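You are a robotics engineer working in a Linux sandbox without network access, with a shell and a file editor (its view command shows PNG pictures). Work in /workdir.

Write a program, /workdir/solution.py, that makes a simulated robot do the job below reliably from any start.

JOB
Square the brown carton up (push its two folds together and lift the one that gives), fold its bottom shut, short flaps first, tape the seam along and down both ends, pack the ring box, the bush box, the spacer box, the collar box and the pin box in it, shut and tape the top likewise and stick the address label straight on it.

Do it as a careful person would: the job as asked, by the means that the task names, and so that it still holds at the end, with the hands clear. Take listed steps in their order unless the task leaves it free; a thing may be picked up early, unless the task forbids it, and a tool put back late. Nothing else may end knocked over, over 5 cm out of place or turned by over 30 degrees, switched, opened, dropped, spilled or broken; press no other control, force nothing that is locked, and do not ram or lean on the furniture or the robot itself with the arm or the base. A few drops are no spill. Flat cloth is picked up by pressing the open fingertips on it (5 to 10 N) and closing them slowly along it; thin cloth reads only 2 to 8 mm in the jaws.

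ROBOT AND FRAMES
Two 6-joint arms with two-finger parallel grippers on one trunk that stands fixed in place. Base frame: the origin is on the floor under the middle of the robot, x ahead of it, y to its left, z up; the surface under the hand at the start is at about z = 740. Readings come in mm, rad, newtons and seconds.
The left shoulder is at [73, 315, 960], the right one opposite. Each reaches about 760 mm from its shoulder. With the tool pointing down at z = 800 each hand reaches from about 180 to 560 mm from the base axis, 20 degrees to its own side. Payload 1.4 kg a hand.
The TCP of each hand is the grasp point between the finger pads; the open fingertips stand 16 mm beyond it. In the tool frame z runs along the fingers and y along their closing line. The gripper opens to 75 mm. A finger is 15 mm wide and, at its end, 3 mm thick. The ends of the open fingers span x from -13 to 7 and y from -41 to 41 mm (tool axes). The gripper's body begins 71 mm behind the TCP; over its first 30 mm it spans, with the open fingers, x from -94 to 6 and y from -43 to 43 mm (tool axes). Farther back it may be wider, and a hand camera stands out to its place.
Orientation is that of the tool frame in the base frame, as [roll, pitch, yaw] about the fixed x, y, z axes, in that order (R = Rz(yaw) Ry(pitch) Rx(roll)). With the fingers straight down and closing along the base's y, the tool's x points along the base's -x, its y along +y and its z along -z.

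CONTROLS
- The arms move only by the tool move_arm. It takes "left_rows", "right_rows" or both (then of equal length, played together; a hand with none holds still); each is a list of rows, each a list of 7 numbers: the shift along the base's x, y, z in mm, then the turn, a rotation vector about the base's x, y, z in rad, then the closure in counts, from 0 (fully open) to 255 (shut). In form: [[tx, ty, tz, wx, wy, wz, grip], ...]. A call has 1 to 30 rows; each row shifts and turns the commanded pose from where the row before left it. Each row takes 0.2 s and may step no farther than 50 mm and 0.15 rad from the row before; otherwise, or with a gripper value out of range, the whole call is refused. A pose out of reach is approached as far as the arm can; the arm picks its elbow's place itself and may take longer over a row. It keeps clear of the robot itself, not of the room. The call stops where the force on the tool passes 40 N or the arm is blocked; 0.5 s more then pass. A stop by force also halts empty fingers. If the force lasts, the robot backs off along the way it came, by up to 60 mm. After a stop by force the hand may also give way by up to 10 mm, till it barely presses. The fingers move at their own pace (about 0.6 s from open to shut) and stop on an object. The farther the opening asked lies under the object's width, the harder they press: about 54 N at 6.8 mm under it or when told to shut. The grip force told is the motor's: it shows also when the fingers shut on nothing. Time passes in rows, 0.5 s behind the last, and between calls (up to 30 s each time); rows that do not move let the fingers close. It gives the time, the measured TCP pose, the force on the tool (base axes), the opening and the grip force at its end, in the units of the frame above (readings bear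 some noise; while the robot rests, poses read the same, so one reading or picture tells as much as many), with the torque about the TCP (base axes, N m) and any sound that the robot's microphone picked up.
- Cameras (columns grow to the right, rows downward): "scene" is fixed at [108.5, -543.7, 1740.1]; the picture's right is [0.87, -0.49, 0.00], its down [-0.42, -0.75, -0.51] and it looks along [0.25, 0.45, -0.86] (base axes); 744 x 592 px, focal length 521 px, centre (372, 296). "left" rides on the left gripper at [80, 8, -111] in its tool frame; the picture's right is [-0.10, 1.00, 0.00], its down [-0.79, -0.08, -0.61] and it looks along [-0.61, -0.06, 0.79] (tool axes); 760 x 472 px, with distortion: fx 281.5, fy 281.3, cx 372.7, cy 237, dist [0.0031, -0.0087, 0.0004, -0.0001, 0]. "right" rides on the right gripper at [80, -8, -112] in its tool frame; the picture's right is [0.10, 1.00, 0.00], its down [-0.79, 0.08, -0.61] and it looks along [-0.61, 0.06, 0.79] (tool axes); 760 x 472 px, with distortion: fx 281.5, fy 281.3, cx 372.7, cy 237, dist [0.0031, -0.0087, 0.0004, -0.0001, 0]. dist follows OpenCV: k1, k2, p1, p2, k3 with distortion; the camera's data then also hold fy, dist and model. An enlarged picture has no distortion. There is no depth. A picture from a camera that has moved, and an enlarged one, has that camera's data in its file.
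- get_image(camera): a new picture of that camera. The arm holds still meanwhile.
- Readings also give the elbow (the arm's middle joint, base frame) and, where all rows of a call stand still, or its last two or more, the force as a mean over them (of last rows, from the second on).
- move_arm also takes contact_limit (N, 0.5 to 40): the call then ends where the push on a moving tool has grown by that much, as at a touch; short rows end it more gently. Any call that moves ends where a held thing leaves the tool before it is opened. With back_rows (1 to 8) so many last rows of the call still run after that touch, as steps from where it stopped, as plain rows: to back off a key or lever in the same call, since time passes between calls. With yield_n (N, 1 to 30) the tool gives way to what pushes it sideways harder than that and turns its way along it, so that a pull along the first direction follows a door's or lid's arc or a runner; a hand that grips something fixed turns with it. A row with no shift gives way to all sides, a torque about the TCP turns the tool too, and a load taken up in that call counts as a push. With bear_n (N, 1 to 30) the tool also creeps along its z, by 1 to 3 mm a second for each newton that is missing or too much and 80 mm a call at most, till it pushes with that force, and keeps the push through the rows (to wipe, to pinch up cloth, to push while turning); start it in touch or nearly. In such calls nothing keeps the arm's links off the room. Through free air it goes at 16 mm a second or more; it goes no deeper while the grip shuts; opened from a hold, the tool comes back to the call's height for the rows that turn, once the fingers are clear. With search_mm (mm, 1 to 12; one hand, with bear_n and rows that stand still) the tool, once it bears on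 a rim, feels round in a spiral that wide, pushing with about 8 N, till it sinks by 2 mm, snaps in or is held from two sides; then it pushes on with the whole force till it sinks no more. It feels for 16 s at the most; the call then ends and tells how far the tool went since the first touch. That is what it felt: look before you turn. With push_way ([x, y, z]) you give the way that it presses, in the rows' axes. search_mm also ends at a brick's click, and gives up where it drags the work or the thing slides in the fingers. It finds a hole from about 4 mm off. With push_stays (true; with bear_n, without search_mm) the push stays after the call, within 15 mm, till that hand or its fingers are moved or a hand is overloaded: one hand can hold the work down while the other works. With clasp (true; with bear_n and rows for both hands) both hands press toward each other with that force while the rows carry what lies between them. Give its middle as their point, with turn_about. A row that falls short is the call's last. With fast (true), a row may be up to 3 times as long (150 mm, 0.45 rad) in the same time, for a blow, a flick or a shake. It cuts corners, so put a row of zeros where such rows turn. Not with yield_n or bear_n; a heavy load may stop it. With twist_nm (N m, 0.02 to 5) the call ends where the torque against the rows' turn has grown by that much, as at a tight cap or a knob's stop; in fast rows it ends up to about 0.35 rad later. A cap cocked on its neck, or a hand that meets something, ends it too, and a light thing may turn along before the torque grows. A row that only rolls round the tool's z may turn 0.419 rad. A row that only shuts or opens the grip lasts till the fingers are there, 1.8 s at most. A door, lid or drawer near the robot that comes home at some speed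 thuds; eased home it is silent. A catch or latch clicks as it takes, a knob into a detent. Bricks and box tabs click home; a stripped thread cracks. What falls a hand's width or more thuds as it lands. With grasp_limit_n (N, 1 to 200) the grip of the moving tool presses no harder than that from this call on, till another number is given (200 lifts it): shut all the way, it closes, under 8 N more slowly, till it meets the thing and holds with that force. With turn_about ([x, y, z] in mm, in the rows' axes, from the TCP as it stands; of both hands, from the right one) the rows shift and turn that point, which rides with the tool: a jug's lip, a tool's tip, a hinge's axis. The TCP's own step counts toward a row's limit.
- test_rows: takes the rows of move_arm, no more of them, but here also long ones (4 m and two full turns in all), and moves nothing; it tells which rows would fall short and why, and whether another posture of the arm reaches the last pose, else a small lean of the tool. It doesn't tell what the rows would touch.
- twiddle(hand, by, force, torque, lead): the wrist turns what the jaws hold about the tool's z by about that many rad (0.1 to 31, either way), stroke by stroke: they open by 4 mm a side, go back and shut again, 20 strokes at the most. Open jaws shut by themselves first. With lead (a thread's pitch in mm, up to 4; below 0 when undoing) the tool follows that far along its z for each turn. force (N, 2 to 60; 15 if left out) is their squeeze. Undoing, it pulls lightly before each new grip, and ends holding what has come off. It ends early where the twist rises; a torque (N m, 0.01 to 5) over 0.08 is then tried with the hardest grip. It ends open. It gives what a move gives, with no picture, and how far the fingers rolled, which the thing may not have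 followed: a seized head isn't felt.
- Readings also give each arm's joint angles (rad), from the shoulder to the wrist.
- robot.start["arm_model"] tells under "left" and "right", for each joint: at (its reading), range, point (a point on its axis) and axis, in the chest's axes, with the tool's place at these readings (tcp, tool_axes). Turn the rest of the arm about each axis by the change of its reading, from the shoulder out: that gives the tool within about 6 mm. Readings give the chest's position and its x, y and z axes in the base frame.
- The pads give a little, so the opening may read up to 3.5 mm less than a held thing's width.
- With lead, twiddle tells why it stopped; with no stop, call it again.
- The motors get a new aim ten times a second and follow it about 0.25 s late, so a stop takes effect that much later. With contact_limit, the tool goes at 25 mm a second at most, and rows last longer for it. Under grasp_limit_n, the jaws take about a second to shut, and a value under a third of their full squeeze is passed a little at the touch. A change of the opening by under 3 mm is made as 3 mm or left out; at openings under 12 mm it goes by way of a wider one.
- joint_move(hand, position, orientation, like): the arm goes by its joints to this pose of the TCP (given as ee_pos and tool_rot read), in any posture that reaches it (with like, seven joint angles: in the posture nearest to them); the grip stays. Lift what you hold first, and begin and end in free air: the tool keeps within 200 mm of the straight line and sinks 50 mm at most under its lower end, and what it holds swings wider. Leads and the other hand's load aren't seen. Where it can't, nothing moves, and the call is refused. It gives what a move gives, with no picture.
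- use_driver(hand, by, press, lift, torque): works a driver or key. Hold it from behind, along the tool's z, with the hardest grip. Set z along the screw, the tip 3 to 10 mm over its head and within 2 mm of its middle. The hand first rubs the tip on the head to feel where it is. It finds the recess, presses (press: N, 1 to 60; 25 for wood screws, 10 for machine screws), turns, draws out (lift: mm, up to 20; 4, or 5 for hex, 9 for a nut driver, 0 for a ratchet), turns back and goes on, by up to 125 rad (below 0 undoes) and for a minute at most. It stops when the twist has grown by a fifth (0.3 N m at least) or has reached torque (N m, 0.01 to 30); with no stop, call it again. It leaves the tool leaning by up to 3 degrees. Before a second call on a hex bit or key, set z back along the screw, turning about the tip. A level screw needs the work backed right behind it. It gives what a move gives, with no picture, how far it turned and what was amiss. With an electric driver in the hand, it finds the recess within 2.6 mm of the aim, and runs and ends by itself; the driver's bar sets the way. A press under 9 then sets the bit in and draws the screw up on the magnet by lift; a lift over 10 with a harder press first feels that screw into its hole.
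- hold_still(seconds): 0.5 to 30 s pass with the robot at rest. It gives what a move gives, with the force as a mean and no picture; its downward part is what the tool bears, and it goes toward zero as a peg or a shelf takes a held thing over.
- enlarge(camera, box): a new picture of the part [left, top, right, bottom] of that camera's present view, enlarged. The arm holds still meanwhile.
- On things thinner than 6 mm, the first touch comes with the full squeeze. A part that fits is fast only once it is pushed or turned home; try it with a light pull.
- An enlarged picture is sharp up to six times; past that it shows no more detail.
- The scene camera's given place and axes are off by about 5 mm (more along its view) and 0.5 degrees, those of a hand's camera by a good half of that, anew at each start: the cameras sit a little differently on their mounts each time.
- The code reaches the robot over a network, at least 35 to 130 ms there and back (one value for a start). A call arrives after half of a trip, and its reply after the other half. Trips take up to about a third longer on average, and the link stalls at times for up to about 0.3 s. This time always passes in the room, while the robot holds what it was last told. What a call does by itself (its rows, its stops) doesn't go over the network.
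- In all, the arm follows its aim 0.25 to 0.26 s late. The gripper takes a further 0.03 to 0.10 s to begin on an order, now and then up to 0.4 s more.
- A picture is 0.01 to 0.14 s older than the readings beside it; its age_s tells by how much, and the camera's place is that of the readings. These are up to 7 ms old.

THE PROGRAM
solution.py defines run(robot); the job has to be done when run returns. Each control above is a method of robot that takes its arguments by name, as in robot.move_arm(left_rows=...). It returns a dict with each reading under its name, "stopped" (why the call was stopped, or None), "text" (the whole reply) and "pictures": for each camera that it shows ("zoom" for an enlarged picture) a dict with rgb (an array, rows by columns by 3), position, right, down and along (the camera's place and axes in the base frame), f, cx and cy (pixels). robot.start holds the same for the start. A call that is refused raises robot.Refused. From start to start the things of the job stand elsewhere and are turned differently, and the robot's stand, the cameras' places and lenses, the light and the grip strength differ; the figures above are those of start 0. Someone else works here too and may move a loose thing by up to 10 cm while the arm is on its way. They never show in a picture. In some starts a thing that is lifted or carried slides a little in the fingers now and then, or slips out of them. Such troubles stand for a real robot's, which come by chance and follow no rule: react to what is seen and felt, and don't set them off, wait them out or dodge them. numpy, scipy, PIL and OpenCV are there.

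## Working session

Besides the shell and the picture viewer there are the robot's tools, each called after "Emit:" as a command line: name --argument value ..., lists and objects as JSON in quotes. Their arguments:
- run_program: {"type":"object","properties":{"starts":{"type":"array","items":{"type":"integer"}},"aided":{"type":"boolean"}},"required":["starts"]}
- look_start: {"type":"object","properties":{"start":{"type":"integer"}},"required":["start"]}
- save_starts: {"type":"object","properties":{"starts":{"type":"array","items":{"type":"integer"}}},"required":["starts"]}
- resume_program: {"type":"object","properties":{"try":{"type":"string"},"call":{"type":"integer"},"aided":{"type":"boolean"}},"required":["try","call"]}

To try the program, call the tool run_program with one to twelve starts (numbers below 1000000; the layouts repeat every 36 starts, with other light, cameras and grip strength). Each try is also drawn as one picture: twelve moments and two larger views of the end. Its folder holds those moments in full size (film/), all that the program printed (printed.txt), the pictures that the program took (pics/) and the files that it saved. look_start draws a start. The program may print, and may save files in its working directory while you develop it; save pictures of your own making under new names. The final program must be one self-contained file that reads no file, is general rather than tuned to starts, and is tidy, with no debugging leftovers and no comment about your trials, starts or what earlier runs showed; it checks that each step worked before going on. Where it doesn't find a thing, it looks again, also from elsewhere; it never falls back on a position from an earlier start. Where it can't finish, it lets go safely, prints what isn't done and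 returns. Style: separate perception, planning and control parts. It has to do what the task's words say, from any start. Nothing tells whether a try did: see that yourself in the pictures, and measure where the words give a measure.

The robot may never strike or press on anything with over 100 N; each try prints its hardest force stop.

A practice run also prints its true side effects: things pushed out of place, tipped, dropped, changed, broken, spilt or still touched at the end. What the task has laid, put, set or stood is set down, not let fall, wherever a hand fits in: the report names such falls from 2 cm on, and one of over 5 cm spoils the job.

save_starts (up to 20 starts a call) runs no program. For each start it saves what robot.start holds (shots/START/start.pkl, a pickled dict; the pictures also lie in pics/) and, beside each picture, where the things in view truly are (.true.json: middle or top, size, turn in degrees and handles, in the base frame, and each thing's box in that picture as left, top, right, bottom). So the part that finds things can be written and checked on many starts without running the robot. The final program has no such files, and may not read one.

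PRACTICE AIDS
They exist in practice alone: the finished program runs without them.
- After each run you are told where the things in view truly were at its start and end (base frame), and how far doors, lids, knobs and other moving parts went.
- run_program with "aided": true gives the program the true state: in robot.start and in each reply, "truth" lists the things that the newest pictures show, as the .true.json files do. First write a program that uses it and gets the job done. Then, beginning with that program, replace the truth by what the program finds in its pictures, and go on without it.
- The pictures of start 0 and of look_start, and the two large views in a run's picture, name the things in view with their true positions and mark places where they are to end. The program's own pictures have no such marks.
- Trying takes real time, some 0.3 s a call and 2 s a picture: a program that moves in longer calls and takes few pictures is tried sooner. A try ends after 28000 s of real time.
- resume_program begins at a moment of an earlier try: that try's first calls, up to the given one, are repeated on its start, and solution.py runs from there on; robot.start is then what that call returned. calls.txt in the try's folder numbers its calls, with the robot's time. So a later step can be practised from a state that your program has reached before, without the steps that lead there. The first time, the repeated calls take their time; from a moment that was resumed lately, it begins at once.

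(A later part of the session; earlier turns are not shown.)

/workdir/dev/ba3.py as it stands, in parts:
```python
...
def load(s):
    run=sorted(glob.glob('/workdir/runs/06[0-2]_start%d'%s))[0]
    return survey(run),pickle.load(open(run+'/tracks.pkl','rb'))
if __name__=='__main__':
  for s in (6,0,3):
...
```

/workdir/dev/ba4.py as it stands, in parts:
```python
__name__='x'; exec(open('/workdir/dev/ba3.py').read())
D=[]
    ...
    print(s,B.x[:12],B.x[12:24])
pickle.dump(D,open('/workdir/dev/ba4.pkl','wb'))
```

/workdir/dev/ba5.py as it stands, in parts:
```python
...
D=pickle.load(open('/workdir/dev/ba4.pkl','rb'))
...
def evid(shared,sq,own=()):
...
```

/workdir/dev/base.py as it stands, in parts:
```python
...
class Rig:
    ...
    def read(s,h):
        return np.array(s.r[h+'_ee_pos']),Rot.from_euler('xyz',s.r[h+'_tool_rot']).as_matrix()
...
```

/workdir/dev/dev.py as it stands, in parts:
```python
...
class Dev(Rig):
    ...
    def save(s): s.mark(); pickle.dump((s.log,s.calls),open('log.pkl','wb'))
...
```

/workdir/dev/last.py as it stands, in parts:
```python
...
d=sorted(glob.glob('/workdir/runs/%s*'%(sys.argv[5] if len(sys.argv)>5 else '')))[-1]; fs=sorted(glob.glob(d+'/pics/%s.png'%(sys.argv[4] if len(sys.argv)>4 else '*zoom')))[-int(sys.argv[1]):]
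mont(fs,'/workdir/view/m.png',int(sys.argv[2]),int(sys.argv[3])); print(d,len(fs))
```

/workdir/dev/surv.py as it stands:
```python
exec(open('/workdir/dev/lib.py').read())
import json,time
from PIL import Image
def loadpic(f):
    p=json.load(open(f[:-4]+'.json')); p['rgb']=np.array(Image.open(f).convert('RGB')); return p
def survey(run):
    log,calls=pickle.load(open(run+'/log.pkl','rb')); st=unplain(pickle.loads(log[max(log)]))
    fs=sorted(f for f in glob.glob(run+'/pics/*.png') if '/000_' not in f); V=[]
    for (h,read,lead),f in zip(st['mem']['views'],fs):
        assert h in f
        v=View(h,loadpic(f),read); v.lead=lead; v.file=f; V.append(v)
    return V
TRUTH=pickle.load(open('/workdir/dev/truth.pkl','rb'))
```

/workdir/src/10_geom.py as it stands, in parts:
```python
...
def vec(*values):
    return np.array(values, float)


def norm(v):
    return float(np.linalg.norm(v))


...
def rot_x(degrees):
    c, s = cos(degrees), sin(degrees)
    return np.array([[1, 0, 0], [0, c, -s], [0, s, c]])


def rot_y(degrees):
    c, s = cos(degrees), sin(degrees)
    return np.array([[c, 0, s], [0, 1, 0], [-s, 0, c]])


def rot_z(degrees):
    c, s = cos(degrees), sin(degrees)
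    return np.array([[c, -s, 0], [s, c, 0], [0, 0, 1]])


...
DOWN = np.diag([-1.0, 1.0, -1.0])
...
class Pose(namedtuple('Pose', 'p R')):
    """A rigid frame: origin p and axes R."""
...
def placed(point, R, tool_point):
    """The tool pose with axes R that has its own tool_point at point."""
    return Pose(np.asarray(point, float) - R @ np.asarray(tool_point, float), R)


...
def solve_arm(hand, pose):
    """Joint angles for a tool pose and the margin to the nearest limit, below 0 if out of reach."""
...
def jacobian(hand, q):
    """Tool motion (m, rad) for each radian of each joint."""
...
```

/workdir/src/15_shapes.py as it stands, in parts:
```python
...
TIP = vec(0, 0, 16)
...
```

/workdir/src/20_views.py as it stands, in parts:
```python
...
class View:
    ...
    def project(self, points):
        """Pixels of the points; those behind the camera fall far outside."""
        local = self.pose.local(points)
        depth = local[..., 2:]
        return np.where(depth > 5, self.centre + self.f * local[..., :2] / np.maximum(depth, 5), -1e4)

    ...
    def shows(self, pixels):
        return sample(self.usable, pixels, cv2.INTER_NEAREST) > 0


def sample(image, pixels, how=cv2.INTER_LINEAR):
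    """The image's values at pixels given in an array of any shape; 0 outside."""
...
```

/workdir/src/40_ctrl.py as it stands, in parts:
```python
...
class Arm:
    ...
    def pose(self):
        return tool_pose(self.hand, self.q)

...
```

```bash
cd /workdir; cat > dev/t6.py <<'EOF'
sys_argv=0
exec(open('/workdir/dev/ba5.py').read())
base=['flex','lead','given']
for sh,sq,own in ((base,[.1]*6,()),(base,[.07]*6,()),(base,[.05]*6,()),(base,[.05,.05,.05,.1,.1,.1],()),(base+['gsign'],[.06]*6,()),(base+['gain'],[.06]*6,()),(base+['cos'],[.06]*6,()),
   (base,[.06]*6,()),(base,[.06]*6,[('gain',.1)]),(base,[.06]*6,[('gain',.3)]),(base,[.06]*6,[('cos',.3)]),(base,[.06]*6,[('lead',.05)]),(base,[.06]*6,[('flex',.05)]),(base,[.05]*6,[('gain',.2),('cos',.3),('lead',.04)])):
    e,b,sd=evid(sh,np.array(sq),own); print(sh,sq,own,'%.0f'%e,b)
X=np.array([d['x'][:24] for d in D]).reshape(-1,12); print(X.mean(0),X.std(0))
EOF
python3 dev/t6.py
```

```text
['flex', 'lead', 'given'] [0.1, 0.1, 0.1, 0.1, 0.1, 0.1] () 2670 [-0.05 -0.05 -0.16 -0.62 -1.38 -0.15 -0.08 -0.09 -0.1  -0.12 -0.11  0.77  0.77]
['flex', 'lead', 'given'] [0.07, 0.07, 0.07, 0.07, 0.07, 0.07] () 2628 [-0.06 -0.03 -0.18 -0.65 -1.63 -0.15 -0.08 -0.08 -0.09 -0.12 -0.11  0.76  0.78]
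['flex', 'lead', 'given'] [0.05, 0.05, 0.05, 0.05, 0.05, 0.05] () 2686 [-0.06 -0.03 -0.19 -0.67 -1.82 -0.15 -0.08 -0.07 -0.08 -0.12 -0.11  0.76  0.79]
['flex', 'lead', 'given'] [0.05, 0.05, 0.05, 0.1, 0.1, 0.1] () 2586 [-0.06 -0.03 -0.18 -0.65 -1.34 -0.15 -0.08 -0.08 -0.09 -0.12 -0.11  0.77  0.78]
['flex', 'lead', 'given', 'gsign'] [0.06, 0.06, 0.06, 0.06, 0.06, 0.06] () 2635 [-0.06 -0.03 -0.19 -0.55 -0.14 -0.15 -0.08 -0.08 -0.09 -0.11 -0.11  0.75  0.79 -0.34 -0.05 -0.11]
['flex', 'lead', 'given', 'gain'] [0.06, 0.06, 0.06, 0.06, 0.06, 0.06] () 2604 [-0.04 -0.08  0.04  0.02  1.67 -0.14 -0.07 -0.06 -0.08 -0.11 -0.1   0.8   0.81 -0.07 -0.24 -0.44 -0.4  -0.38 -0.07]
['flex', 'lead', 'given', 'cos'] [0.06, 0.06, 0.06, 0.06, 0.06, 0.06] () 2636 [-0.05 -0.04 -0.15 -0.73 -1.9  -0.15 -0.08 -0.08 -0.09 -0.12 -0.1   0.79  0.78  0.14 -0.07 -0.09 -0.06  0.17 -0.01]
['flex', 'lead', 'given'] [0.06, 0.06, 0.06, 0.06, 0.06, 0.06] () 2642 [-0.06 -0.03 -0.19 -0.66 -1.73 -0.15 -0.08 -0.08 -0.09 -0.12 -0.11  0.76  0.79]
['flex', 'lead', 'given'] [0.06, 0.06, 0.06, 0.06, 0.06, 0.06] [('gain', 0.1)] 2541 [-0.06 -0.03 -0.17 -0.6  -0.09 -0.15 -0.09 -0.08 -0.09 -0.12 -0.09  0.77  0.77]
['flex', 'lead', 'given'] [0.06, 0.06, 0.06, 0.06, 0.06, 0.06] [('gain', 0.3)] 2604 [-0.05 -0.04 -0.12 -0.41  0.82 -0.15 -0.09 -0.08 -0.09 -0.12 -0.09  0.77  0.77]
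['flex', 'lead', 'given'] [0.06, 0.06, 0.06, 0.06, 0.06, 0.06] [('cos', 0.3)] 2663 [-0.06 -0.04 -0.17 -0.67 -1.93 -0.15 -0.08 -0.08 -0.09 -0.12 -0.11  0.76  0.79]
['flex', 'lead', 'given'] [0.06, 0.06, 0.06, 0.06, 0.06, 0.06] [('lead', 0.05)] 2527 [-0.05 -0.02 -0.19 -0.62 -1.26 -0.16 -0.07 -0.08 -0.08 -0.12 -0.09  0.71  0.72]
['flex', 'lead', 'given'] [0.06, 0.06, 0.06, 0.06, 0.06, 0.06] [('flex', 0.05)] 2657 [-0.06 -0.03 -0.18 -0.66 -1.72 -0.15 -0.09 -0.08 -0.09 -0.12 -0.11  0.76  0.79]
['flex', 'lead', 'given'] [0.05, 0.05, 0.05, 0.05, 0.05, 0.05] [('gain', 0.2), ('cos', 0.3), ('lead', 0.04)] 2550 [-0.05 -0.03 -0.16 -0.5   0.59 -0.16 -0.08 -0.08 -0.08 -0.12 -0.08  0.73  0.75]
[ 0.27  0.14  0.86  0.46  0.02  0.04  0.17 -0.53  0.85 -0.03  0.    0.02] [1.07 0.43 0.38 2.   1.68 2.05 1.78 1.62 2.58 0.19 0.16 0.06]
```

```bash
cd /workdir; cat > dev/t6.py <<'EOF'
exec(open('/workdir/dev/ba5.py').read())
poses=[placed((400,150,780),DOWN,TIP),placed((350,400,780),rot_z(60)@DOWN,TIP),placed((560,300,815),rot_y(-70)@DOWN,TIP),Pose(vec(400,20,820),rot_z(-90)@DOWN),placed((420,125,830),rot_x(-50)@DOWN,TIP)]
for d in D[:3]:
    n=28;G=d['G']; sig=np.r_[np.tile(np.r_[[1.2,.6,.6,2,2,2.2],[2.5]*3,[.25]*3],2),np.tile([.05,.05,.05,.1,.1,.1],n)]
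    C=np.linalg.inv(G.T@d['H']@G+np.diag(1/sig**2))
    print(np.sqrt(np.diag(C))[:12])
    for P in poses:
        q,m=solve_arm('left',P); J=jacobian('left',q)*np.pi/180; J[:3]*=1000; J[3:]*=57.3
        print('  ',q.round(0),np.sqrt(np.diag(J@C[:6,:6]@J.T)))
EOF
python3 dev/t6.py
```

```text
[0.11 0.15 0.18 0.13 0.06 0.25 0.48 0.59 0.52 0.05 0.06 0.24]
   [21. 41. 92. 47. 90. 21.] [0.58 0.73 0.77 0.07 0.07 0.26]
   [-24.  28. 114.  38.  90.  36.] [0.7  0.59 0.64 0.06 0.08 0.26]
   [ -0.  35. 135. -60.  90.  -0.] [0.73 0.93 0.72 0.24 0.08 0.14]
   [ 44.  51.  67.  61.  90. -46.] [0.62 0.75 0.89 0.08 0.07 0.26]
   [ 5. 40. 98. 36. 40.  8.] [0.62 0.69 0.79 0.06 0.21 0.18]
[0.11 0.16 0.2  0.15 0.06 0.25 0.48 0.59 0.52 0.05 0.06 0.24]
   [21. 41. 92. 47. 90. 21.] [0.61 0.77 0.88 0.07 0.07 0.26]
   [-24.  28. 114.  38.  90.  36.] [0.75 0.6  0.73 0.06 0.08 0.26]
   [ -0.  35. 135. -60.  90.  -0.] [0.79 0.97 0.77 0.24 0.08 0.14]
   [ 44.  51.  67.  61.  90. -46.] [0.63 0.79 1.01 0.08 0.06 0.26]
   [ 5. 40. 98. 36. 40.  8.] [0.65 0.73 0.89 0.06 0.21 0.19]
[0.1  0.16 0.19 0.13 0.06 0.25 0.5  0.59 0.55 0.05 0.06 0.24]
   [21. 41. 92. 47. 90. 21.] [0.56 0.73 0.75 0.07 0.07 0.26]
   [-24.  28. 114.  38.  90.  36.] [0.75 0.53 0.61 0.06 0.08 0.26]
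   [ -0.  35. 135. -60.  90.  -0.] [0.76 0.88 0.69 0.24 0.07 0.13]
   [ 44.  51.  67.  61.  90. -46.] [0.57 0.75 0.86 0.07 0.06 0.26]
   [ 5. 40. 98. 36. 40.  8.] [0.6  0.67 0.77 0.06 0.21 0.18]
```

```bash
cd /workdir; cat > dev/t7.py <<'EOF'
exec(open('/workdir/dev/ba3.py').read().replace("__name__=='__main__'","0"))
D=pickle.load(open('/workdir/dev/ba4.pkl','rb'))
def cal(s):
    V,tr=load(s)
    for v,p in zip(V,D[s]['poses']): v.pose=Pose(*p)
    return V
xs=np.arange(1000,140,-2.); ys=np.arange(720,-720,-2.)
G=np.stack(list(np.meshgrid(xs,ys,indexing='ij'))+[np.full((len(xs),len(ys)),740.)],-1)
out=[]
for s in (0,5,8):
    V=cal(s); st=[];ok=[]
    for v in V:
        px=v.project(G); st.append(sample(v.rgb,px)); d=G-v.pose.p; r=np.linalg.norm(d,axis=-1); ok.append(v.shows(px)&(-d[...,2]/r>0.4))
    st=np.array(st).astype(np.float32); ok=np.array(ok); st[~ok]=np.nan
    out.append(np.nan_to_num(np.nanmedian(st,0)).astype(np.uint8))
    if s==0: n=ok.sum(0); out.append(cv2.applyColorMap((n*25).clip(0,255).astype(np.uint8),cv2.COLORMAP_JET)[...,::-1])
Image.fromarray(np.vstack([np.hstack(out[:2]),np.hstack(out[2:])])).save('view/m.png')
EOF
python3 dev/t7.py 2>&1 | grep -v -i warn
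```

```text
  out.append(np.nan_to_num(np.nanmedian(st,0)).astype(np.uint8))
```

View /workdir/view/m.png

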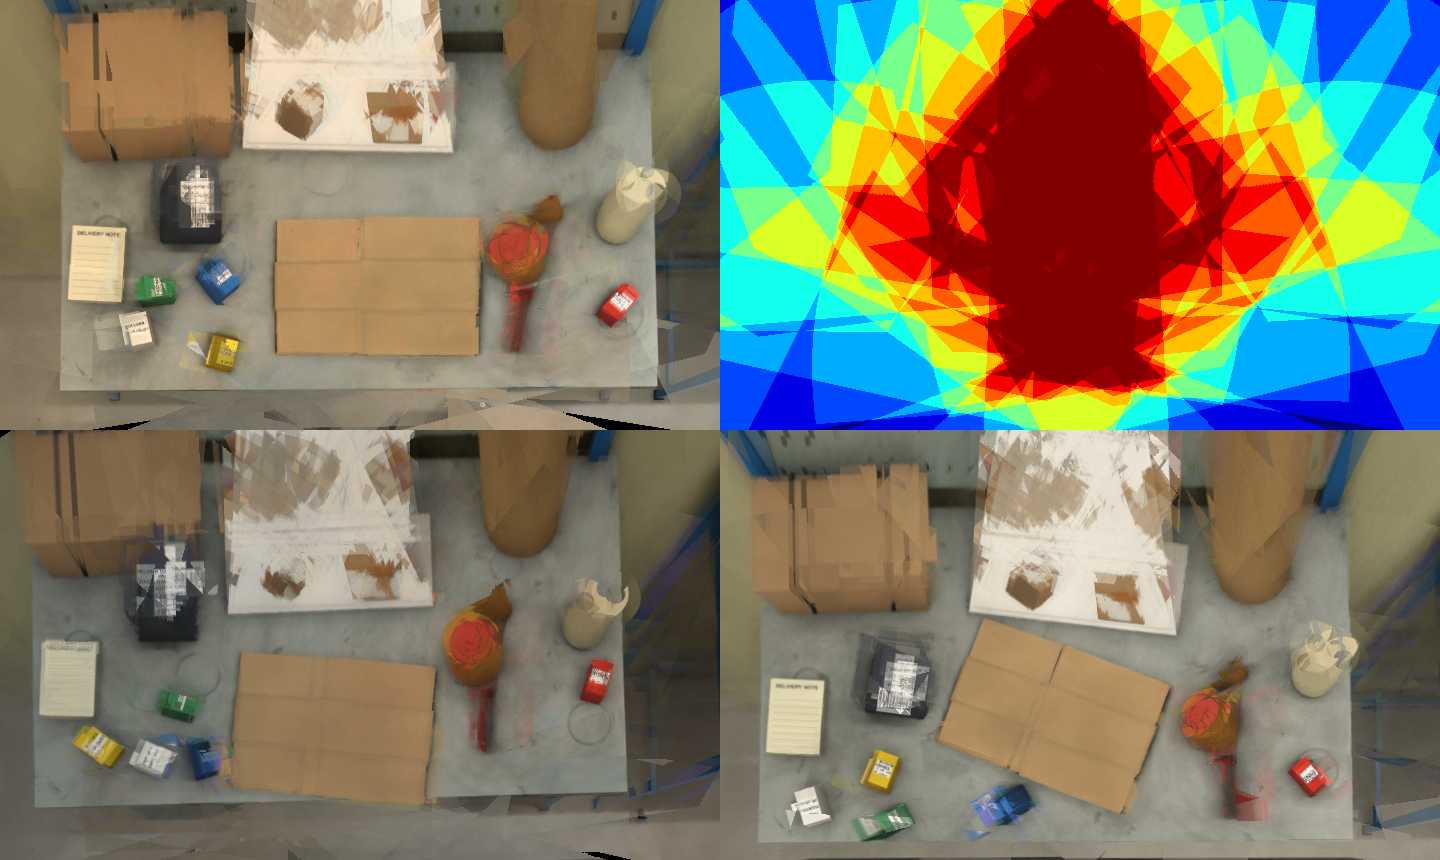

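```bash
cd /workdir/dev; for f in e1 e2 e3 e4 e5 e9 e10; do echo "#### $f"; cat $f.py; done
```

```text
#### e1
@guarded
def run(g):
    U={**SHUT_FLAPS,'near':45,'far':45}
    W=TW(g,true_carton(g,U,SHUT_FLAPS,-1)); M=Mover(g,W); print(W.carton.pose.p)
    M.carry(slide_path(W.carton,flat_pose(465,-55,32,W.carton.pose.p[2])),(0,15),11); g.mark('shifted')
    g.see(vec(400,-200,780),330); W.carton=true_carton(g,U,SHUT_FLAPS,-1); print(W.carton.pose.p,W.carton.pose.yaw)
    G=gun_pose(g); P=G@TAPE_GRASP; g.jaws(right=50); M.travel(right=P.shifted(0,0,60)); M.move(70,right=P); g.settle('right'); g.jaws(3,right=0)
    W.held.add('gun'); a=g['right']; a.load=(GUN_WEIGHT,TAPE_GRASP.inverse().at(GUN_MIDDLE)); a.carried=gun_solids(TAPE_GRASP.inverse())
    M.move(80,right=P.shifted(0,0,70)); T=Taper(M,TAPE_GRASP); g.jaws(left=72)
    M.travel(right=T.hand(-215,-20,-20),left=roof_pose(T.seam,10,95)); M.move(80,left=roof_pose(T.seam,0,68)); g.settle(*SIDE); g.see(T.seam.p,200); g.mark('over')
    for z,f,gap in ((27,5,72),(6,9,60),(1,11,36)):
        g['left'].grip=closure(gap); M.move(50,push={'left':pressing(-f*UP)},rest=1,left=roof_pose(T.seam,0,z))
    T.prop,T.weight=g['left'].aim,11; g.see(T.seam.p,200); g.mark('held')
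    T.roll((-160,-TAB,-15),speed=70); g.settle('right'); g.mark('ready')
    for F in (2,3,4,5,6,7):
        heard=T.roll((-WALL,-TAB,-15),push=(F,0),rest=1); print(F,T.roller,heard); T.anchor(0,-WALL)
        if heard: break
    g.mark('stuck')
    T.roll((-WALL,-10,-15),push=(F+.5,0)); print(T.roller); T.anchor(0,-WALL); g.see(T.seam.at(-60,0,0),170)
    T.roll((-WALL-3,-8,-15),(-WALL,18,-15),(-98,20,-15),speed=50); print(T.roller)
    for F in (2,3,4,5,6):
        heard=T.roll((-100,12,-12),push=(0,-F),rest=1); print(F,T.roller,heard)
        if heard: break
    T.roll((-50,12,-10),push=(.5,-F-.5)); print(T.roller); g.see(T.seam.at(-60,0,0),170); g.mem['seam']=T.seam; g.mark('run')
#### e2
@guarded
def run(g):
    W=TW(g,true_carton(g,SHUT_FLAPS,SHUT_FLAPS,-1)); M=Mover(g,W); W.held.add('gun'); T=Taper(M,TAPE_GRASP); T.seam=g.mem['seam']; S=T.seam
    print({k:v for k,v in g.T['leaflet'].items()} if 'leaflet' in g.T else '')
    M.move(70,left=[roof_pose(S,6,12),roof_pose(S,40,45)]); g['left'].grip=closure(10)
    M.travel(left=tool_pose('left',vec(-45,10,95,45,88,50))); g.mark('free')
    T.roll((0,12,0),(60,12,15),(113,12,30),push=(.5,-6.5),speed=45); print(T.roller); T.anchor(2,12)
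    T.roll((115,18,30),(142,17,50),(146,-14,62),speed=45); g.settle('right'); print(T.roller); g.see(S.p,200); g.mark('round')
    R=g['right'].body._replace(q=solve_arm('right',T.hand(132,-TAB,62))[0])
    P=best_prop(S,body_solids(R)+body_solids(g['right'].body)); print(S.local(P.at(TIP)),solve_arm('left',P))
    M.travel(left=P.shifted(0,0,25)); T.prop,T.weight=P,11
    T.roll((138,-14,62),rest=1); g.see(S.p,200); g.mark('propped')
    for F in (3,4,5,6,7):
        heard=T.roll((WALL,-14,62),push=(-F,0),rest=1); print(F,T.roller,heard); T.anchor(0,WALL)
        if heard: break
    T.roll((WALL,-TAB,62),push=(-F-.7,0)); print(T.roller); g.see(S.p,200); g.mark('stuck')
    T.roll((WALL+6,-TAB,62)); M.move(60,left=P.shifted(0,0,30)); T.prop=None
    M.travel(left=tool_pose('left',vec(-45,10,95,45,88,50)))
    T.roll((190,-10,58),(200,60,45),speed=80); g.see(S.p,200)
    M.travel(right=T.hand(-150,120,0)); W.held.clear()
    G=flat_pose(325,-330,-82,769); P=G@TAPE_GRASP; W.held.add('gun'); M.travel(right=P.shifted(0,0,50)); M.move(60,right=P.shifted(0,0,-1)); g['right'].load=None; g['right'].carried=[]
    M.move(right=P); g.jaws(3,right=50); M.move(right=P.shifted(0,0,70)); g.see(vec(420,-150,800),330); W.held.clear(); g.mark('gun down')
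    M.travel(left=look_pose(S.at(124,0,-30),S.at(280,0,70))); g.shot('left')
#### e3
def pinch(F,x,z,pitch,roll=1): return F@placed((x,0,z),axes((cos(pitch),0,-sin(pitch)),(0,roll,0)),TIP)
@guarded
def run(g):
    W=TW(g,true_carton(g,SHUT_FLAPS,SHUT_FLAPS,-1)); M=Mover(g,W); t=g.T['address label']; print(t,g.T['label feeder'])
    F=flat_pose(*t['centre'][:2],t['yaw']+90,t['centre'][2]); g.mem['F']=F
    for r in (1,-1): print(r,solve_arm('left',pinch(F,-42,0,20,r)),room_at('left',solve_arm('left',pinch(F,-42,0,20,r))[0],hand_points(24),W.solids('feeder')))
    g.jaws(left=26); M.travel(left=pinch(F,-85,2,20)); g.settle('left'); g.shot('left'); g.zoom(F.at(-40,0,0),110)
    M.move(40,left=pinch(F,-42,-2,20)); g.settle('left'); g.shot('left'); g.mark('around')
    g.jaws(3,left=0); g.shot('left'); print(g['left'].opening); g.mark('pinched')
    for x,z in ((-60,5),(-100,12),(-150,20),(-190,50)):
        M.move(50,left=pinch(F,x,z,20)); g.shot('left'); print(g['left'].force,g.T['address label']['centre'])
    g.zoom(F.at(-130,0,30),140); g.mark('off')
#### e4
def pinch(F,x,z,pitch,roll=1): return F@placed((x,0,z),axes((cos(pitch),0,-sin(pitch)),(0,roll,0)),TIP)
def dab(L,x,y,z,lean=25): return L@placed((x,y,z),axes((-sin(lean),0,-cos(lean)),(1,0,0)),(0,0,16))
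@guarded
def run(g):
    W=TW(g,true_carton(g,SHUT_FLAPS,SHUT_FLAPS,-1)); M=Mover(g,W); S=W.carton.seam; print(S.p)
    L=S@Pose(vec(0,42,0),rot_z(180)); g.mem['L']=L
    def tell(): 
        t=g.T['address label']; print('label',L.local(t['centre']),wrap(t['yaw']+90-L.yaw,180),t['size'],t['tilt'],vec(*t['foot_top_z'])-L.p[2],g['left'].force)
    g['left'].carried=[block(ORIGIN,(-38,-45,0),(38,45,110))]
    M.travel(left=pinch(L,-42,90,20),right=dab(L,130,0,70)); g['left'].carried=[]; g.settle('left'); g.zoom(L.p,130); tell(); g.shot('right'); g.mark('over')
    for z in (60,45,30,15):
        M.move(40,left=pinch(L,-42,z,20)); g.settle('left'); g.zoom(L.p,130); tell()
    g.shot('right'); g.shot('left')
    M.move(40,left=pinch(L,-42,8,28)); g.settle('left'); g.zoom(L.p,130); tell(); g.mark('low')
    g.jaws(right=0); M.move(80,right=dab(L,42,0,20)); g.settle('right')
    M.move(30,push={'right':pressing(-5*UP)},rest=2,right=dab(L,42,0,0)); print(L.local(g['right'].pose.at(TIP))); g.zoom(L.p,130); tell(); g.mark('pressed')
#### e5
def pinch(F,x,z,pitch,roll=1): return F@placed((x,0,z),axes((cos(pitch),0,-sin(pitch)),(0,roll,0)),TIP)
def dab(L,x,y,z,lean=25): return L@placed((x,y,z),axes((-sin(lean),0,-cos(lean)),(1,0,0)),(0,0,16))
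@guarded
def run(g):
    W=TW(g,true_carton(g,SHUT_FLAPS,SHUT_FLAPS,-1)); M=Mover(g,W); S=W.carton.seam; L=g.mem['L']
    def tell(): 
        t=g.T['address label']; print('label',L.local(t['centre']),wrap(t['yaw']+90-L.yaw,180),t['size'],t['tilt'],vec(*t['foot_top_z'])-L.p[2],g['left'].force)
    M.move(40,right=[dab(L,42,0,12),dab(L,5,0,14,35)]); g.zoom(L.p,110); tell()
    M.move(30,push={'right':pressing(-6*UP)},rest=2,right=dab(L,5,0,0,35)); g.zoom(L.p,110); tell()
    g.jaws(2,left=9); g.zoom(L.p,110); tell(); g.mark('opened')
    for x,z in ((-55,10),(-70,12),(-100,20)):
        M.move(30,left=pinch(L,x,z,28)); g.zoom(L.p,110); tell()
    M.move(left=pinch(L,-190,70,28)); g.mark('away')
    M.move(40,right=[dab(L,5,0,14,35),dab(L,-38,0,25,35)]); g.zoom(L.p,110); tell()
    M.move(30,push={'right':pressing(-6*UP)},rest=2,right=dab(L,-38,0,0,35)); g.zoom(L.p,110); tell()
    M.move(40,right=[dab(L,-38,0,25,35)]); M.move(right=dab(L,130,0,70,35)); g.zoom(L.p,110); tell(); g.shot('left'); g.mark('done')
#### e9
def stop_pose(K,y,z=-1.0): return K@placed((0,y,z),rot_x(-48)@DOWN,(0,3,16))
def straddle(K,th,gap,dy=0,dz=0):
    lean=np.interp(th,[8,25,80,135],[25,40,38,22])
    return K@placed((0,-120-170*cos(th)+dy+gap*cos(lean),7.4+170*sin(th)+dz),rot_x(lean)@DOWN,(0,gap/2,16))
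def dragto(g,M,K,G):
    def T(K,z): return {'left':K@placed((0,70,z),rot_y(-12)@DOWN,TIP),'right':K@placed((0,-200,z),rot_y(-12)@DOWN,TIP)}
    g.jaws(left=0,right=0); M.move(**T(K,40)); M.move(50,**T(K,14))
    P={h:pressing(-5*UP) for h in SIDE}
    M.move(40,push=P,rest=1,**T(K,9)); M.move(80,push=P,**T(G,9)); M.move(60,**T(G,50)); g.zoom(K.at(0,-80,0),300)
def where(g,K): 
    l=K.local(g['left'].pose.at(0,3,16)); r=K.local(g['right'].pose.at(0,g['right'].opening/2,16)); print('   tips',l,r,'span %.1f'%(l[1]-r[1])); return l,r
def crack(g,M,K):
    gap=16; g.jaws(left=0,right=gap)
    def P(F,up=0,dl=2.5): return {'left':pressing(K.R@vec(0,-F,-dl-max(up,0))),'right':pressing(K.R@vec(0,F,up))}
    M.move(left=stop_pose(K,146,30),right=straddle(K,2,gap,-7,30)); 
    M.move(50,left=stop_pose(K,146,4),right=straddle(K,2,gap,-7,6)); g.settle(*SIDE)
    M.move(30,push=P(0,-2,2),rest=1,left=stop_pose(K,144),right=straddle(K,2,gap,-7,-1)); where(g,K)
    M.move(35,push=P(0,-2,2),left=stop_pose(K,106),right=straddle(K,2,gap,12,-1)); l,r=where(g,K)
    K=K.shifted(K.R[:,1]*(l[1]-121))
    M.move(30,push=P(8,-2),rest=2,left=stop_pose(K,121),right=straddle(K,2,gap,0,-1)); l,r=where(g,K)
    M.move(40,push=P(12,1),left=stop_pose(K,121),right=straddle(K,9,gap,0,-1)); l,r=where(g,K)
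    for F in (17,23):
        M.move(40,push=P(F,F/12),rest=2,left=stop_pose(K,121),right=straddle(K,10,gap,0,-1)); l,r=where(g,K)
    M.move(40,push=P(7,.6),rest=1,left=stop_pose(K,121),right=straddle(K,12,gap,0,-1)); l,r=where(g,K)
    M.move(60,push=P(5.5,0),left=stop_pose(K,121),right=[straddle(K,t,gap,0,-1) for t in (20,30,40)]); l,r=where(g,K); g.see(K.at(0,-80,60))
    return K
def overbend(g,M,K,top):
    def P(F,up=0,dl=2.5): return {'left':pressing(K.R@vec(0,-F,-dl)),'right':pressing(K.R@vec(0,F,up))}
    gap=26; g['right'].grip=closure(gap)
    M.move(70,push=P(5,-1),left=stop_pose(K,121),right=[straddle(K,t,gap,0,-1) for t in np.linspace(45,90,7)]); where(g,K); g.see(K.at(0,-80,60))
    M.move(50,push=P(4.5,-3),left=stop_pose(K,122),right=[straddle(K,t,gap,0,-1) for t in np.linspace(95,108,3)]); where(g,K); g.see(K.at(0,-80,60))
    for ts in (np.linspace(110,122,4),np.linspace(125,top,4)):
        M.move(40,push={'right':pressing(K.R@vec(0,2,-7))},left=[stop_pose(K,122+max(0,78*math.tan(rad(t-90))-24),3) for t in ts],right=[straddle(K,t,gap,0,-1) for t in ts]); where(g,K); g.see(K.at(0,-40,60))
    g.mark('bent')
    M.move(60,left=stop_pose(K,210,30),right=[straddle(K,t,gap,-2,2) for t in np.linspace(top-5,95,5)]); where(g,K); g.see(K.at(0,-40,60))
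    M.move(60,right=[straddle(K,85,gap,-10,15),straddle(K,80,gap,-40,45)]); g.see(K.at(0,-40,60)); g.call('hold_still',seconds=5); g.see(K.at(0,-40,60))
@guarded
def run(g):
    W=TW(g); M=Mover(g,W); G=flat_pose(400,15,0)
    dragto(g,M,flat_frame(g),G); g.mark('dragged')
    K=crack(g,M,flat_frame(g)); g.mem['K']=K; g.mark('cracked')
    if opened(g)>20: overbend(g,M,K,138)
#### e10
def stop_pose(K,y,z=-1.0): return K@placed((0,y,z),rot_x(-48)@DOWN,(0,3,16))
def straddle(K,th,gap,dy=0,dz=0):
    lean=np.interp(th,[8,25,80,135],[25,40,38,22])
    return K@placed((0,-120-170*cos(th)+dy+gap*cos(lean),7.4+170*sin(th)+dz),rot_x(lean)@DOWN,(0,gap/2,16))
def dragto(g,M,K,G):
    def T(K,z): return {'left':K@placed((0,70,z),rot_y(-12)@DOWN,TIP),'right':K@placed((0,-200,z),rot_y(-12)@DOWN,TIP)}
    g.jaws(left=0,right=0); M.move(**T(K,40)); M.move(50,**T(K,14))
    P={h:pressing(-5*UP) for h in SIDE}
    M.move(40,push=P,rest=1,**T(K,9)); M.move(80,push=P,**T(G,9)); M.move(60,**T(G,50)); g.zoom(K.at(0,-80,0),300)
def where(g,K): 
    l=K.local(g['left'].pose.at(0,3,16)); r=K.local(g['right'].pose.at(0,g['right'].opening/2,16)); print('   tips',l,r,'span %.1f'%(l[1]-r[1])); return l,r
def crack(g,M,K):
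    gap=16; g.jaws(left=0,right=gap)
    def P(F,up=0,dl=2.5): return {'left':pressing(K.R@vec(0,-F,-dl-max(up,0))),'right':pressing(K.R@vec(0,F,up))}
    M.move(left=stop_pose(K,146,30),right=straddle(K,2,gap,-7,30)); 
    M.move(50,left=stop_pose(K,146,4),right=straddle(K,2,gap,-7,6)); g.settle(*SIDE)
    M.move(30,push=P(0,-2,2),rest=1,left=stop_pose(K,144),right=straddle(K,2,gap,-7,-1)); where(g,K)
    M.move(35,push=P(0,-2,2),left=stop_pose(K,106),right=straddle(K,2,gap,12,-1)); l,r=where(g,K)
    K=K.shifted(K.R[:,1]*(l[1]-121))
    M.move(30,push=P(8,-2),rest=2,left=stop_pose(K,121),right=straddle(K,2,gap,0,-1)); l,r=where(g,K)
    M.move(40,push=P(12,1),left=stop_pose(K,121),right=straddle(K,9,gap,0,-1)); l,r=where(g,K)
    for F in (17,23):
        M.move(40,push=P(F,F/12),rest=2,left=stop_pose(K,121),right=straddle(K,10,gap,0,-1)); l,r=where(g,K)
    M.move(40,push=P(7,.6),rest=1,left=stop_pose(K,121),right=straddle(K,12,gap,0,-1)); l,r=where(g,K)
    M.move(60,push=P(5.5,0),left=stop_pose(K,121),right=[straddle(K,t,gap,0,-1) for t in (20,30,40)]); l,r=where(g,K); g.see(K.at(0,-80,60))
    return K
def overbend(g,M,K,top):
    def P(F,up=0,dl=2.5): return {'left':pressing(K.R@vec(0,-F,-dl)),'right':pressing(K.R@vec(0,F,up))}
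    gap=26; g['right'].grip=closure(gap)
    M.move(70,push=P(5,-1),left=stop_pose(K,121),right=[straddle(K,t,gap,0,-1) for t in np.linspace(45,90,7)]); where(g,K); g.see(K.at(0,-80,60))
    M.move(50,push=P(4.5,-3),left=stop_pose(K,122),right=[straddle(K,t,gap,0,-1) for t in np.linspace(95,108,3)]); where(g,K); g.see(K.at(0,-80,60))
    for ts in (np.linspace(110,122,4),np.linspace(125,top,4)):
        M.move(40,push={'right':pressing(K.R@vec(0,2,-7))},left=[stop_pose(K,122+max(0,78*math.tan(rad(t-90))-24),3) for t in ts],right=[straddle(K,t,gap,0,-1) for t in ts]); where(g,K); g.see(K.at(0,-40,60))
    g.mark('bent')
    M.move(60,left=stop_pose(K,210,30),right=[straddle(K,t,gap,-2,2) for t in np.linspace(top-5,95,5)]); where(g,K); g.see(K.at(0,-40,60))
    M.move(60,right=[straddle(K,85,gap,-10,15),straddle(K,80,gap,-40,45)]); g.see(K.at(0,-40,60)); g.call('hold_still',seconds=5); g.see(K.at(0,-40,60))
@guarded
def run(g):
    W=TW(g); M=Mover(g,W); K=flat_frame(g); gap=26
    g.call('hold_still',seconds=8)
    M.move(60,left=stop_pose(K,210,30),right=[straddle(K,t,gap,-2,2) for t in np.linspace(130,100,5)]); where(g,K)
    M.move(60,right=[straddle(K,90,gap,-10,20),straddle(K,85,gap,-40,45)]); g.see(K.at(0,-40,60)); g.call('hold_still',seconds=25); g.see(K.at(0,-40,60))
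```

```bash
cd /workdir/dev/old; echo "### p1"; sed -n 60,200p p1.py; echo "### p2"; cat p2.py; for f in e28 e29 e30 e40 e41 e42; do echo "#### $f"; cat $f.py; done
```

```text
### p1
    both=lambda a,**k:{h:long_tip(h,S,ks[h],a,**k) for h in SIDE}
    g.swing(**{h:p.shifted(0,SIDE[h]*30,60) for h,p in both(0,out=25).items()}); g.move(80,**both(0,out=15)); g.settle(*SIDE)
    for a0,a1 in ((0,45),(45,top)):
        g.move(70,**{h:[both(a)[h] for a in np.linspace(a0,a1,5)] for h in SIDE}); g.see(S.p,200)
    g.move(70,**{h:[both(a)[h] for a in np.linspace(top,20,6)]+[both(20)[h].shifted(0,SIDE[h]*90,50)] for h in SIDE}); g.see(S.p,200)
def long_push(S,k,full=4.5):
    def f(pose):
        p=S.local(pose.at(TIP)); a=deg(math.atan2(85-k*p[0],p[2]-4))-4
        return wrench(pose,S.R@vec(-k*cos(a),0,-sin(a))*full*np.clip((a+5)/25,0,1),TIP)
    return f
def shift_carton(g,C,goal,p0=50,gap=70,z=0):
    g.jaws(left=gap,right=gap)
    both=lambda C,out=0:{h:clasp(h,C,0,z,out,p0) for h in SIDE}
    g.swing(**both(C,50)); g.move(60,**both(C,6)); g.settle(*SIDE)
    sq=lambda C:{h:(lambda pose,s=s:wrench(pose,C.R@vec(0,-9*s,0.6),(5,0,16))) for h,s in SIDE.items()}
    g.move(30,push=sq(C),rest=2,**both(C,-1))
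    path=[C.shifted(0,0,15)]+[C.toward(goal,t).shifted(0,0,15) for t in (.5,1)]+[goal]
    g.move(80,25,push=sq(C.toward(goal,.5)),**{h:[both(F)[h] for F in path] for h in SIDE})
    g.move(30,rest=1,**both(goal,2)); g.move(80,**both(goal,50)); g.see(goal.p)
def hold_pose(S,u,z,t=48):
    # S: x along the seam toward the left, origin on the shut flaps
    return S@placed((u,0,z),axes((-sin(t),0,-cos(t)),(1,0,0)),(3,0,16))
def hold_flaps(g,S,u=70,F=10):
    g.jaws(left=72); g.swing(left=hold_pose(S,u+30,120)); g.move(80,left=hold_pose(S,u,66)); g.settle('left'); g.see(S.p,200)
    for z,f,gap in ((25,5,72),(5,9,60),(0,F,36)):
        g['left'].grip=closure(gap)
        g.move(50,push={'left':lambda p:wrench(p,vec(0,0,-f),TIP)},rest=1,left=hold_pose(S,u,z)); g.see(S.p,200)
        print('hold',S.local(g['left'].pose.at(3,0,16)),g['left'].opening)
def gpush(Gp,S,Fu,Fz):
    r=Gp.inverse().at(ROLLER)
    return {'right':lambda p:wrench(p,S.R@vec(Fu,0,Fz),r)}
def roller(g,S,Gp):
    G=g['right'].pose@Gp.inverse(); L=S.inverse()@G
    return np.r_[L.at(ROLLER),deg(math.atan2(-L.R[0,0],-L.R[2,0]))]
def tapes(g): print('   tape',{k:{a:b for a,b in v.items() if a not in('box','name')} for k,v in g.T.items() if 'tape' in k})
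def centre(g):
    t=g.T['brown carton']; Y=flat_pose(*t['centre'][:2],t['yaw']+90,t['centre'][2]); return Y@Pose(vec(87,0,0),np.eye(3))
from scipy.spatial import cKDTree
GUNP=np.vstack([shell((-60,-10,-18),(65,10,18)),shell((180,-45,-29),(247,0,29)),shell((65,-30,-29),(180,0,-25))]+[ring((131,26,z),r,20) for z in(-25,0,25) for r in (54,30)])
def apart(PL,PR,Gp,gap=40):
    return cKDTree(np.vstack([(PR@Gp.inverse()).at(GUNP),arm_points('right',PR,20)])).query(arm_points('left',PL,gap))[0].min()
UPPER=shell((-32,-34,-30),(32,34,295),32.0)
def whole(h,P,gap):
    up=arm_links(h,solve_arm(h,P)[0])[0]; return np.vstack([arm_points(h,P,gap),up.at(UPPER)])
def apart(PL,PR,Gp,gap=20):
    A=whole('left',PL,gap); return int(cKDTree(whole('right',PR,20)).query(A)[0].min()),int(cKDTree((PR@Gp.inverse()).at(GUNP)).query(A)[0].min())
def back(S,z): return placed(S.at(55,30,z),rot_z(-33)@rot_y(-46)@DOWN@rot_z(-42),TIP)
def inspect_left(g,S,Gp):
    q1=solve_arm('left',back(S,50))[0]
    g.move(60,left=back(S,50),right=gun_at(S,160,-45,88)@Gp)
    for q in ((q1[0]-5,18,68,45,85,40),(-45,18,68,45,85,40)): g.swing(left=tool_pose('left',vec(*q)))
    g.move(right=[gun_at(S,200,30,70)@Gp,gun_at(S,150,130,30)@Gp,gun_at(S,-100,100,0)@Gp])
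    g.swing(left=look_pose(S.at(124,0,-30),S.at(290,0,50))); g.shot('left')
### p2
def tumble(C,goal,half0,half1):
    path=[C]
    for a in np.linspace(0,90,10):
        F=C.toward(goal,a/90); path.append(Pose(vec(*F.p[:2],TABLE+half0*cos(a)+half1*sin(a)+12),F.R@rot_y(a)))
    return path+[Pose(goal.p,goal.R@rot_y(90))]
def best_clasp(h,path,x,z,gap=70):
    best=None
    for p0 in range(10,75,5):
        for beta in (20,25,30,35,40,45,50):
            P=[clasp(h,path[0],x,z,35,p0,beta)]+[clasp(h,F,x,z,0,p0,beta) for F in path]+[clasp(h,path[-1],x,z,35,p0,beta)]
            m=min(margin(h,P),min(p.at(hand_points(gap))[:,2].min() for p in P[-3:]+P[:2])-TABLE)
            if best is None or m>best[0]: best=(m,p0,beta)
    return best
def carry(g,path,x,z,gap=70,F=9):
    B={h:best_clasp(h,path,x,z) for h in SIDE}; print('clasp',B)
    g.jaws(left=gap,right=gap)
    both=lambda C,out=0:{h:clasp(h,C,x,z,out,*B[h][1:]) for h in SIDE}
    C,E=path[0],path[-1]
    for h in SIDE: check(g,h,both(C,30)[h],gap)
    g.swing(**both(C.shifted(0,0,50),45)); g.move(**both(C,30)); g.move(60,**both(C,6)); g.settle(*SIDE)
    def sq(h):
        R0=clasp(h,ORIGIN,x,z,0,*B[h][1:]).R
        return lambda pose: wrench(pose,pose.R@R0.T@vec(0,-F*SIDE[h],0)+0.6*UP,(5,0,16))
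    push={h:sq(h) for h in SIDE}
    g.move(30,push=push,rest=2,**both(C,-1))
    g.move(90,25,push=push,**{h:[both(F)[h] for F in path[1:-1]] for h in SIDE}); g.see(E.p)
    g.move(30,push=push,**both(E))
    g.move(30,rest=1,**both(E,2)); g.move(80,**both(E,35)); g.see(E.p)
def spread_tip(h,S,a,r=64,inn=0):
    s=SIDE[h]; t=np.interp(a,[0,130],[22,38]); n=3+inn
    p=(0,s*(120+r*sin(a)-n*cos(a)),r*cos(a)+n*sin(a))
    return S@placed(p,axes((0,-s*sin(t),-cos(t)),(0,s,0)),(3,0,16))
def spread_push(S,s,full=2.8):
    def f(pose):
        p=S.local(pose.at(TIP)); a=deg(math.atan2(s*p[1]-120,p[2]))
        return wrench(pose,S.R@vec(0,s*cos(a),-sin(a))*full*np.clip(a/60,0,1),TIP)
    return f
SLOTS={'ring':(28,75,0),'bush':(30,0,0),'spacer':(-33,76,0),'collar':(-31,2,0),'pin':(22,6,34)}
def box_pose(g,n):
    t=g.T[n+' box']; return flat_pose(*t['centre'][:2],t['yaw']+90,t['foot_top_z'][1]),t['size']
def pack(g,n,S):
    h='right' if n=='pin' else 'left'; s=SIDE[h]
    B,size=box_pose(g,n)
    Gs=[Pose(B.at(0,0,-3),B.R@rot_z(a)@DOWN) for a in (0,180)]
    P=max(Gs,key=lambda P:margin(h,[P,P.shifted(0,0,80)])); print(n,margin(h,[P,P.shifted(0,0,80)]))
    g[h].grip=OPEN; g.swing(**{h:P.shifted(0,0,110)}); g.move(100,**{h:P.shifted(0,0,30)}); g.settle(h); g.move(60,**{h:P}); g.jaws(3,**{h:0}); print('gap',g[h].opening)
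    g[h].load=(1.5,vec(0,0,12)); g.move(100,**{h:P.shifted(0,0,110)})
    g.call('hold_still',seconds=0.5); print('F',g[h].force)
    w,u,z=SLOTS[n]; R=axes(-UP,(0,s,0)); at=lambda w,u,z:S@Pose(vec(w,u,z),R)
    zt=748-839+z+size[2]-3
    g.swing(**{h:at(0,s*230,95)}); g.move(**{h:[at(0,s*150,92),at(w*.4,u,55)]}); g.settle(h); g.move(80,**{h:[at(w*.5,u,15),at(w,u,zt+45)]}); g.settle(h)
    g.move(50,**{h:at(w,u,zt)}); print('down',S.local(g[h].pose.p),zt,g[h].force); g[h].load=None
    g.jaws(2,**{h:size[0]+7}); g.move(80,**{h:[at(w,u,zt+25),at(w*.4,u,20),at(0,s*150,80),at(0,s*230,90)]}); g.see(S.p,220)
    t=g.T[n+' box']; print(n,S.local(t['centre']),t['yaw'],t['tilt'])
def short_tip(h,S,a,out=0,w=0):
    s=SIDE[h]; t=np.interp(a,[-90,0,110,172],[76,55,42,2]); n=4.5+out; r=np.interp(a,[-90,0,90,120,160],[70,62,54,54,62])
    p=(w,s*(120-r*sin(a)+n*cos(a)),r*cos(a)+n*sin(a))
    R=rot_y(-np.interp(a,[0,100],[18,0]))@axes((0,-s*sin(t),-cos(t)),(0,s,0))
    return S@placed(p,R,(np.interp(a,[0,90,150],[-6,3,6]),0,16))
def flap_push(S,s,full=2.8,a0=0):
    def f(pose):
        p=S.local(pose.at(TIP)); a=deg(math.atan2(120-s*p[1],p[2])); a+=360*(a<-130)
        return wrench(pose,S.R@vec(0,-s*cos(a),-sin(a))*full*np.clip((a-a0)/60,0,1),TIP)
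    return f
def seam(g,top):
    t=g.T['brown carton']; Y=flat_pose(*t['centre'][:2],t['yaw']+90,top); sgn=1 if top<900 else -1
    return Y@Pose(vec(-87*sgn,0,0),rot_z(90))
#### e28
@guarded
def run(g):
    g.say=False
    S=flat_pose(413,10,0,923)
    both=lambda a,**k:{h:short_tip(h,S,a,**k) for h in SIDE}
    push={h:flap_push(S,s,5) for h,s in SIDE.items()}
    g.move(**both(70))
    g.move(70,push=push,**{h:[both(a)[h] for a in np.linspace(70,177,12)] for h in SIDE}); g.see(S.p,200)
    g.move(70,**{h:[both(a)[h] for a in np.linspace(177,75,8)]+[both(75)[h].shifted(0,SIDE[h]*70,50)] for h in SIDE}); g.see(S.p,200); g.mark('deep')
    # reopen the left flap with the right hand; the left hand is kept away
    g.move(left=g['left'].aim.shifted(0,130,0))
    def P(a,n=-8,r=70): return S@placed((0,120-r*sin(a)+n*cos(a),r*cos(a)+n*sin(a)),rot_y(-15)@axes((0,sin(50),-cos(50)),(0,-1,0)),TIP)
    g.move(right=[P(100,-12,105).shifted(0,-20,60),P(100,-12,105)]); g.move(50,right=P(100,-14,76))
    for a in (45,):
        g.move(60,right=[P(b,-6,74) for b in np.linspace(100,0,8)]); g.see(S.p,200)
        g.move(60,right=g['right'].aim.shifted(0,-40,60)); g.see(S.p,200)
#### e29
@guarded
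def run(g):
    g.say=False
    S=flat_pose(413,13,0,923); ks={'left':1,'right':-1}
    both=lambda a,**k:{h:long_tip(h,S,ks[h],a,**k) for h in SIDE}
    push={h:long_push(S,ks[h],5) for h in SIDE}
    for a0,a1 in ((0,30),(30,55),(55,80),(80,93)):
        g.move(70,push=push,**{h:[both(a)[h] for a in np.linspace(a0,a1,5)] for h in SIDE}); g.see(S.p,200)
        for h in SIDE: print(h,g[h].pose.p-g[h].aim.p,g[h].force,g[h].miss)
    g.mark('longs down')
#### e30
@guarded
def run(g):
    g.say=False
    S=flat_pose(417,12,2,923); ks={'left':1,'right':-1}
    both=lambda a,**k:{h:long_tip(h,S,ks[h],a,**k) for h in SIDE}
    g.move(50,push={h:long_push(S,ks[h],6.5) for h in SIDE},**both(95)); g.see(S.p,200)
    g.move(70,**{h:[both(a)[h] for a in np.linspace(90,30,6)]+[both(30)[h].shifted(0,SIDE[h]*90,50)] for h in SIDE}); g.see(S.p,200); g.mark('creased')
    shift_carton(g,flat_pose(417,12,2,877),flat_pose(435,-35,20,877)); g.mark('shifted')
    g.move(left=g['left'].aim.shifted(0,40,90),right=g['right'].aim.shifted(0,-40,90))
    g.see(vec(380,-300,770)); G=gun_pose(g); Gp=grasp(45,1); pick_gun(g,G,Gp); g.see(G.p); showgun(g); g.mark('gun')
    g.see(vec(435,-35,900)); t=g.T['brown carton inside top']; print(t)
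    S=flat_pose(t['centre'][0],t['centre'][1],t['yaw']+180,931); g.mem['S']=S
    hold_flaps(g,S); g.mark('held')
#### e40
@guarded
def run(g):
    g.say=False
    S=flat_pose(399,22,-1,839)
    both=lambda a,**k:{h:spread_tip(h,S,a,**k) for h in SIDE}
    push={h:spread_push(S,s,3.5) for h,s in SIDE.items()}
    g.move(**{h:g[h].aim.shifted(0,30*s,60) for h,s in SIDE.items()})
    g.jaws(left=0,right=0); g.swing(**both(0,r=120,inn=-40)); g.move(**both(0,r=115,inn=35)); g.move(60,**both(0,r=70,inn=32)); g.settle(*SIDE); g.see(S.p,220)
    g.move(60,**both(0,r=72,inn=0)); a0=0
    for top in (60,100,130):
        g.move(70,push=push,**{h:[both(a,r=np.interp(a,[0,40],[74,64]))[h] for a in np.linspace(a0,top,10)] for h in SIDE}); g.see(S.p,220); a0=20
        g.move(70,**{h:[both(a)[h] for a in np.linspace(top,a0,8)] for h in SIDE}); g.see(S.p,220)
    g.mark('spread')
#### e41
@guarded
def run(g):
    g.say=False
    S=flat_pose(410,25,-2,839)
    g.move(**{h:g[h].aim.shifted(0,90*s,40) for h,s in SIDE.items()})
    for n in SLOTS:
        pack(g,n,S); g.mark(n)
        t=g.T['brown carton inside']; S=flat_pose(t['top'][0],t['top'][1]-3,t['yaw']+90,839)
#### e42
@guarded
def run(g):
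    g.say=False
    S=flat_pose(400,22,-3,839); W={'left':28,'right':0}
    both=lambda a,**k:{h:short_tip(h,S,a,w=W[h]*np.clip(a/60,0,1),**k) for h in SIDE}
    for h in SIDE: print(h,[round(solve_arm(h,both(a)[h])[1]) for a in range(-90,180,30)]); check(g,h,both(-90)[h],0)
    g.jaws(left=0,right=0); g.swing(**{h:p.shifted(0,SIDE[h]*45,60) for h,p in both(-90).items()}); g.move(80,**{h:[p.shifted(0,SIDE[h]*40,0),p] for h,p in both(-90).items()}); g.see(S.p,260)
    push={h:flap_push(S,s,3,-70) for h,s in SIDE.items()}
    for a0,a1 in ((-90,-45),(-45,0),(0,97)):
        g.move(70,push=push,**{h:[both(a)[h] for a in np.linspace(a0,a1,7)] for h in SIDE}); g.see(S.p,260)
    h='right'
    g.move(70,push={h:flap_push(S,-1,5)},right=[both(a)[h] for a in np.linspace(97,177,8)]); g.see(S.p,200)
    g.move(70,right=[both(a)[h] for a in np.linspace(177,75,8)]+[both(75)[h].shifted(0,-70,50)]); g.see(S.p,200); g.mark('shorts')
    ks={'left':1,'right':-1}; long=lambda h,a,**k:long_tip(h,S,ks[h],a,**k)
    g.move(right=[g[h].aim.shifted(0,-60,0),long(h,0,out=30).shifted(0,-130,10),long(h,0,out=20)]); g.settle(h); g.see(S.p,200)
    g.move(70,push={h:long_push(S,-1,4)},right=[long(h,a) for a in np.linspace(0,42,6)]); g.see(S.p,200); g.mark('locked')
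    h='left'; a=g[h].aim
    g.move(80,left=[a.shifted(0,15,12),a.shifted(0,110,45)]); g.see(S.p,200)
    g.move(left=[long(h,0,out=30).shifted(0,135,10),long(h,0,out=20)]); g.settle(h); g.see(S.p,200)
    g.move(70,push={h:long_push(S,1,4)},left=[long(h,a) for a in np.linspace(0,42,6)]); g.see(S.p,200)
    g.move(70,push={h:long_push(S,ks[h],6) for h in SIDE},rest=1,**{h:[long(h,a) for a in np.linspace(42,95,6)] for h in SIDE}); g.see(S.p,200)
    g.move(70,**{h:[long(h,a) for a in np.linspace(90,30,6)]+[long(h,30).shifted(0,SIDE[h]*90,50)] for h in SIDE}); g.see(S.p,200); g.mark('creased')
```

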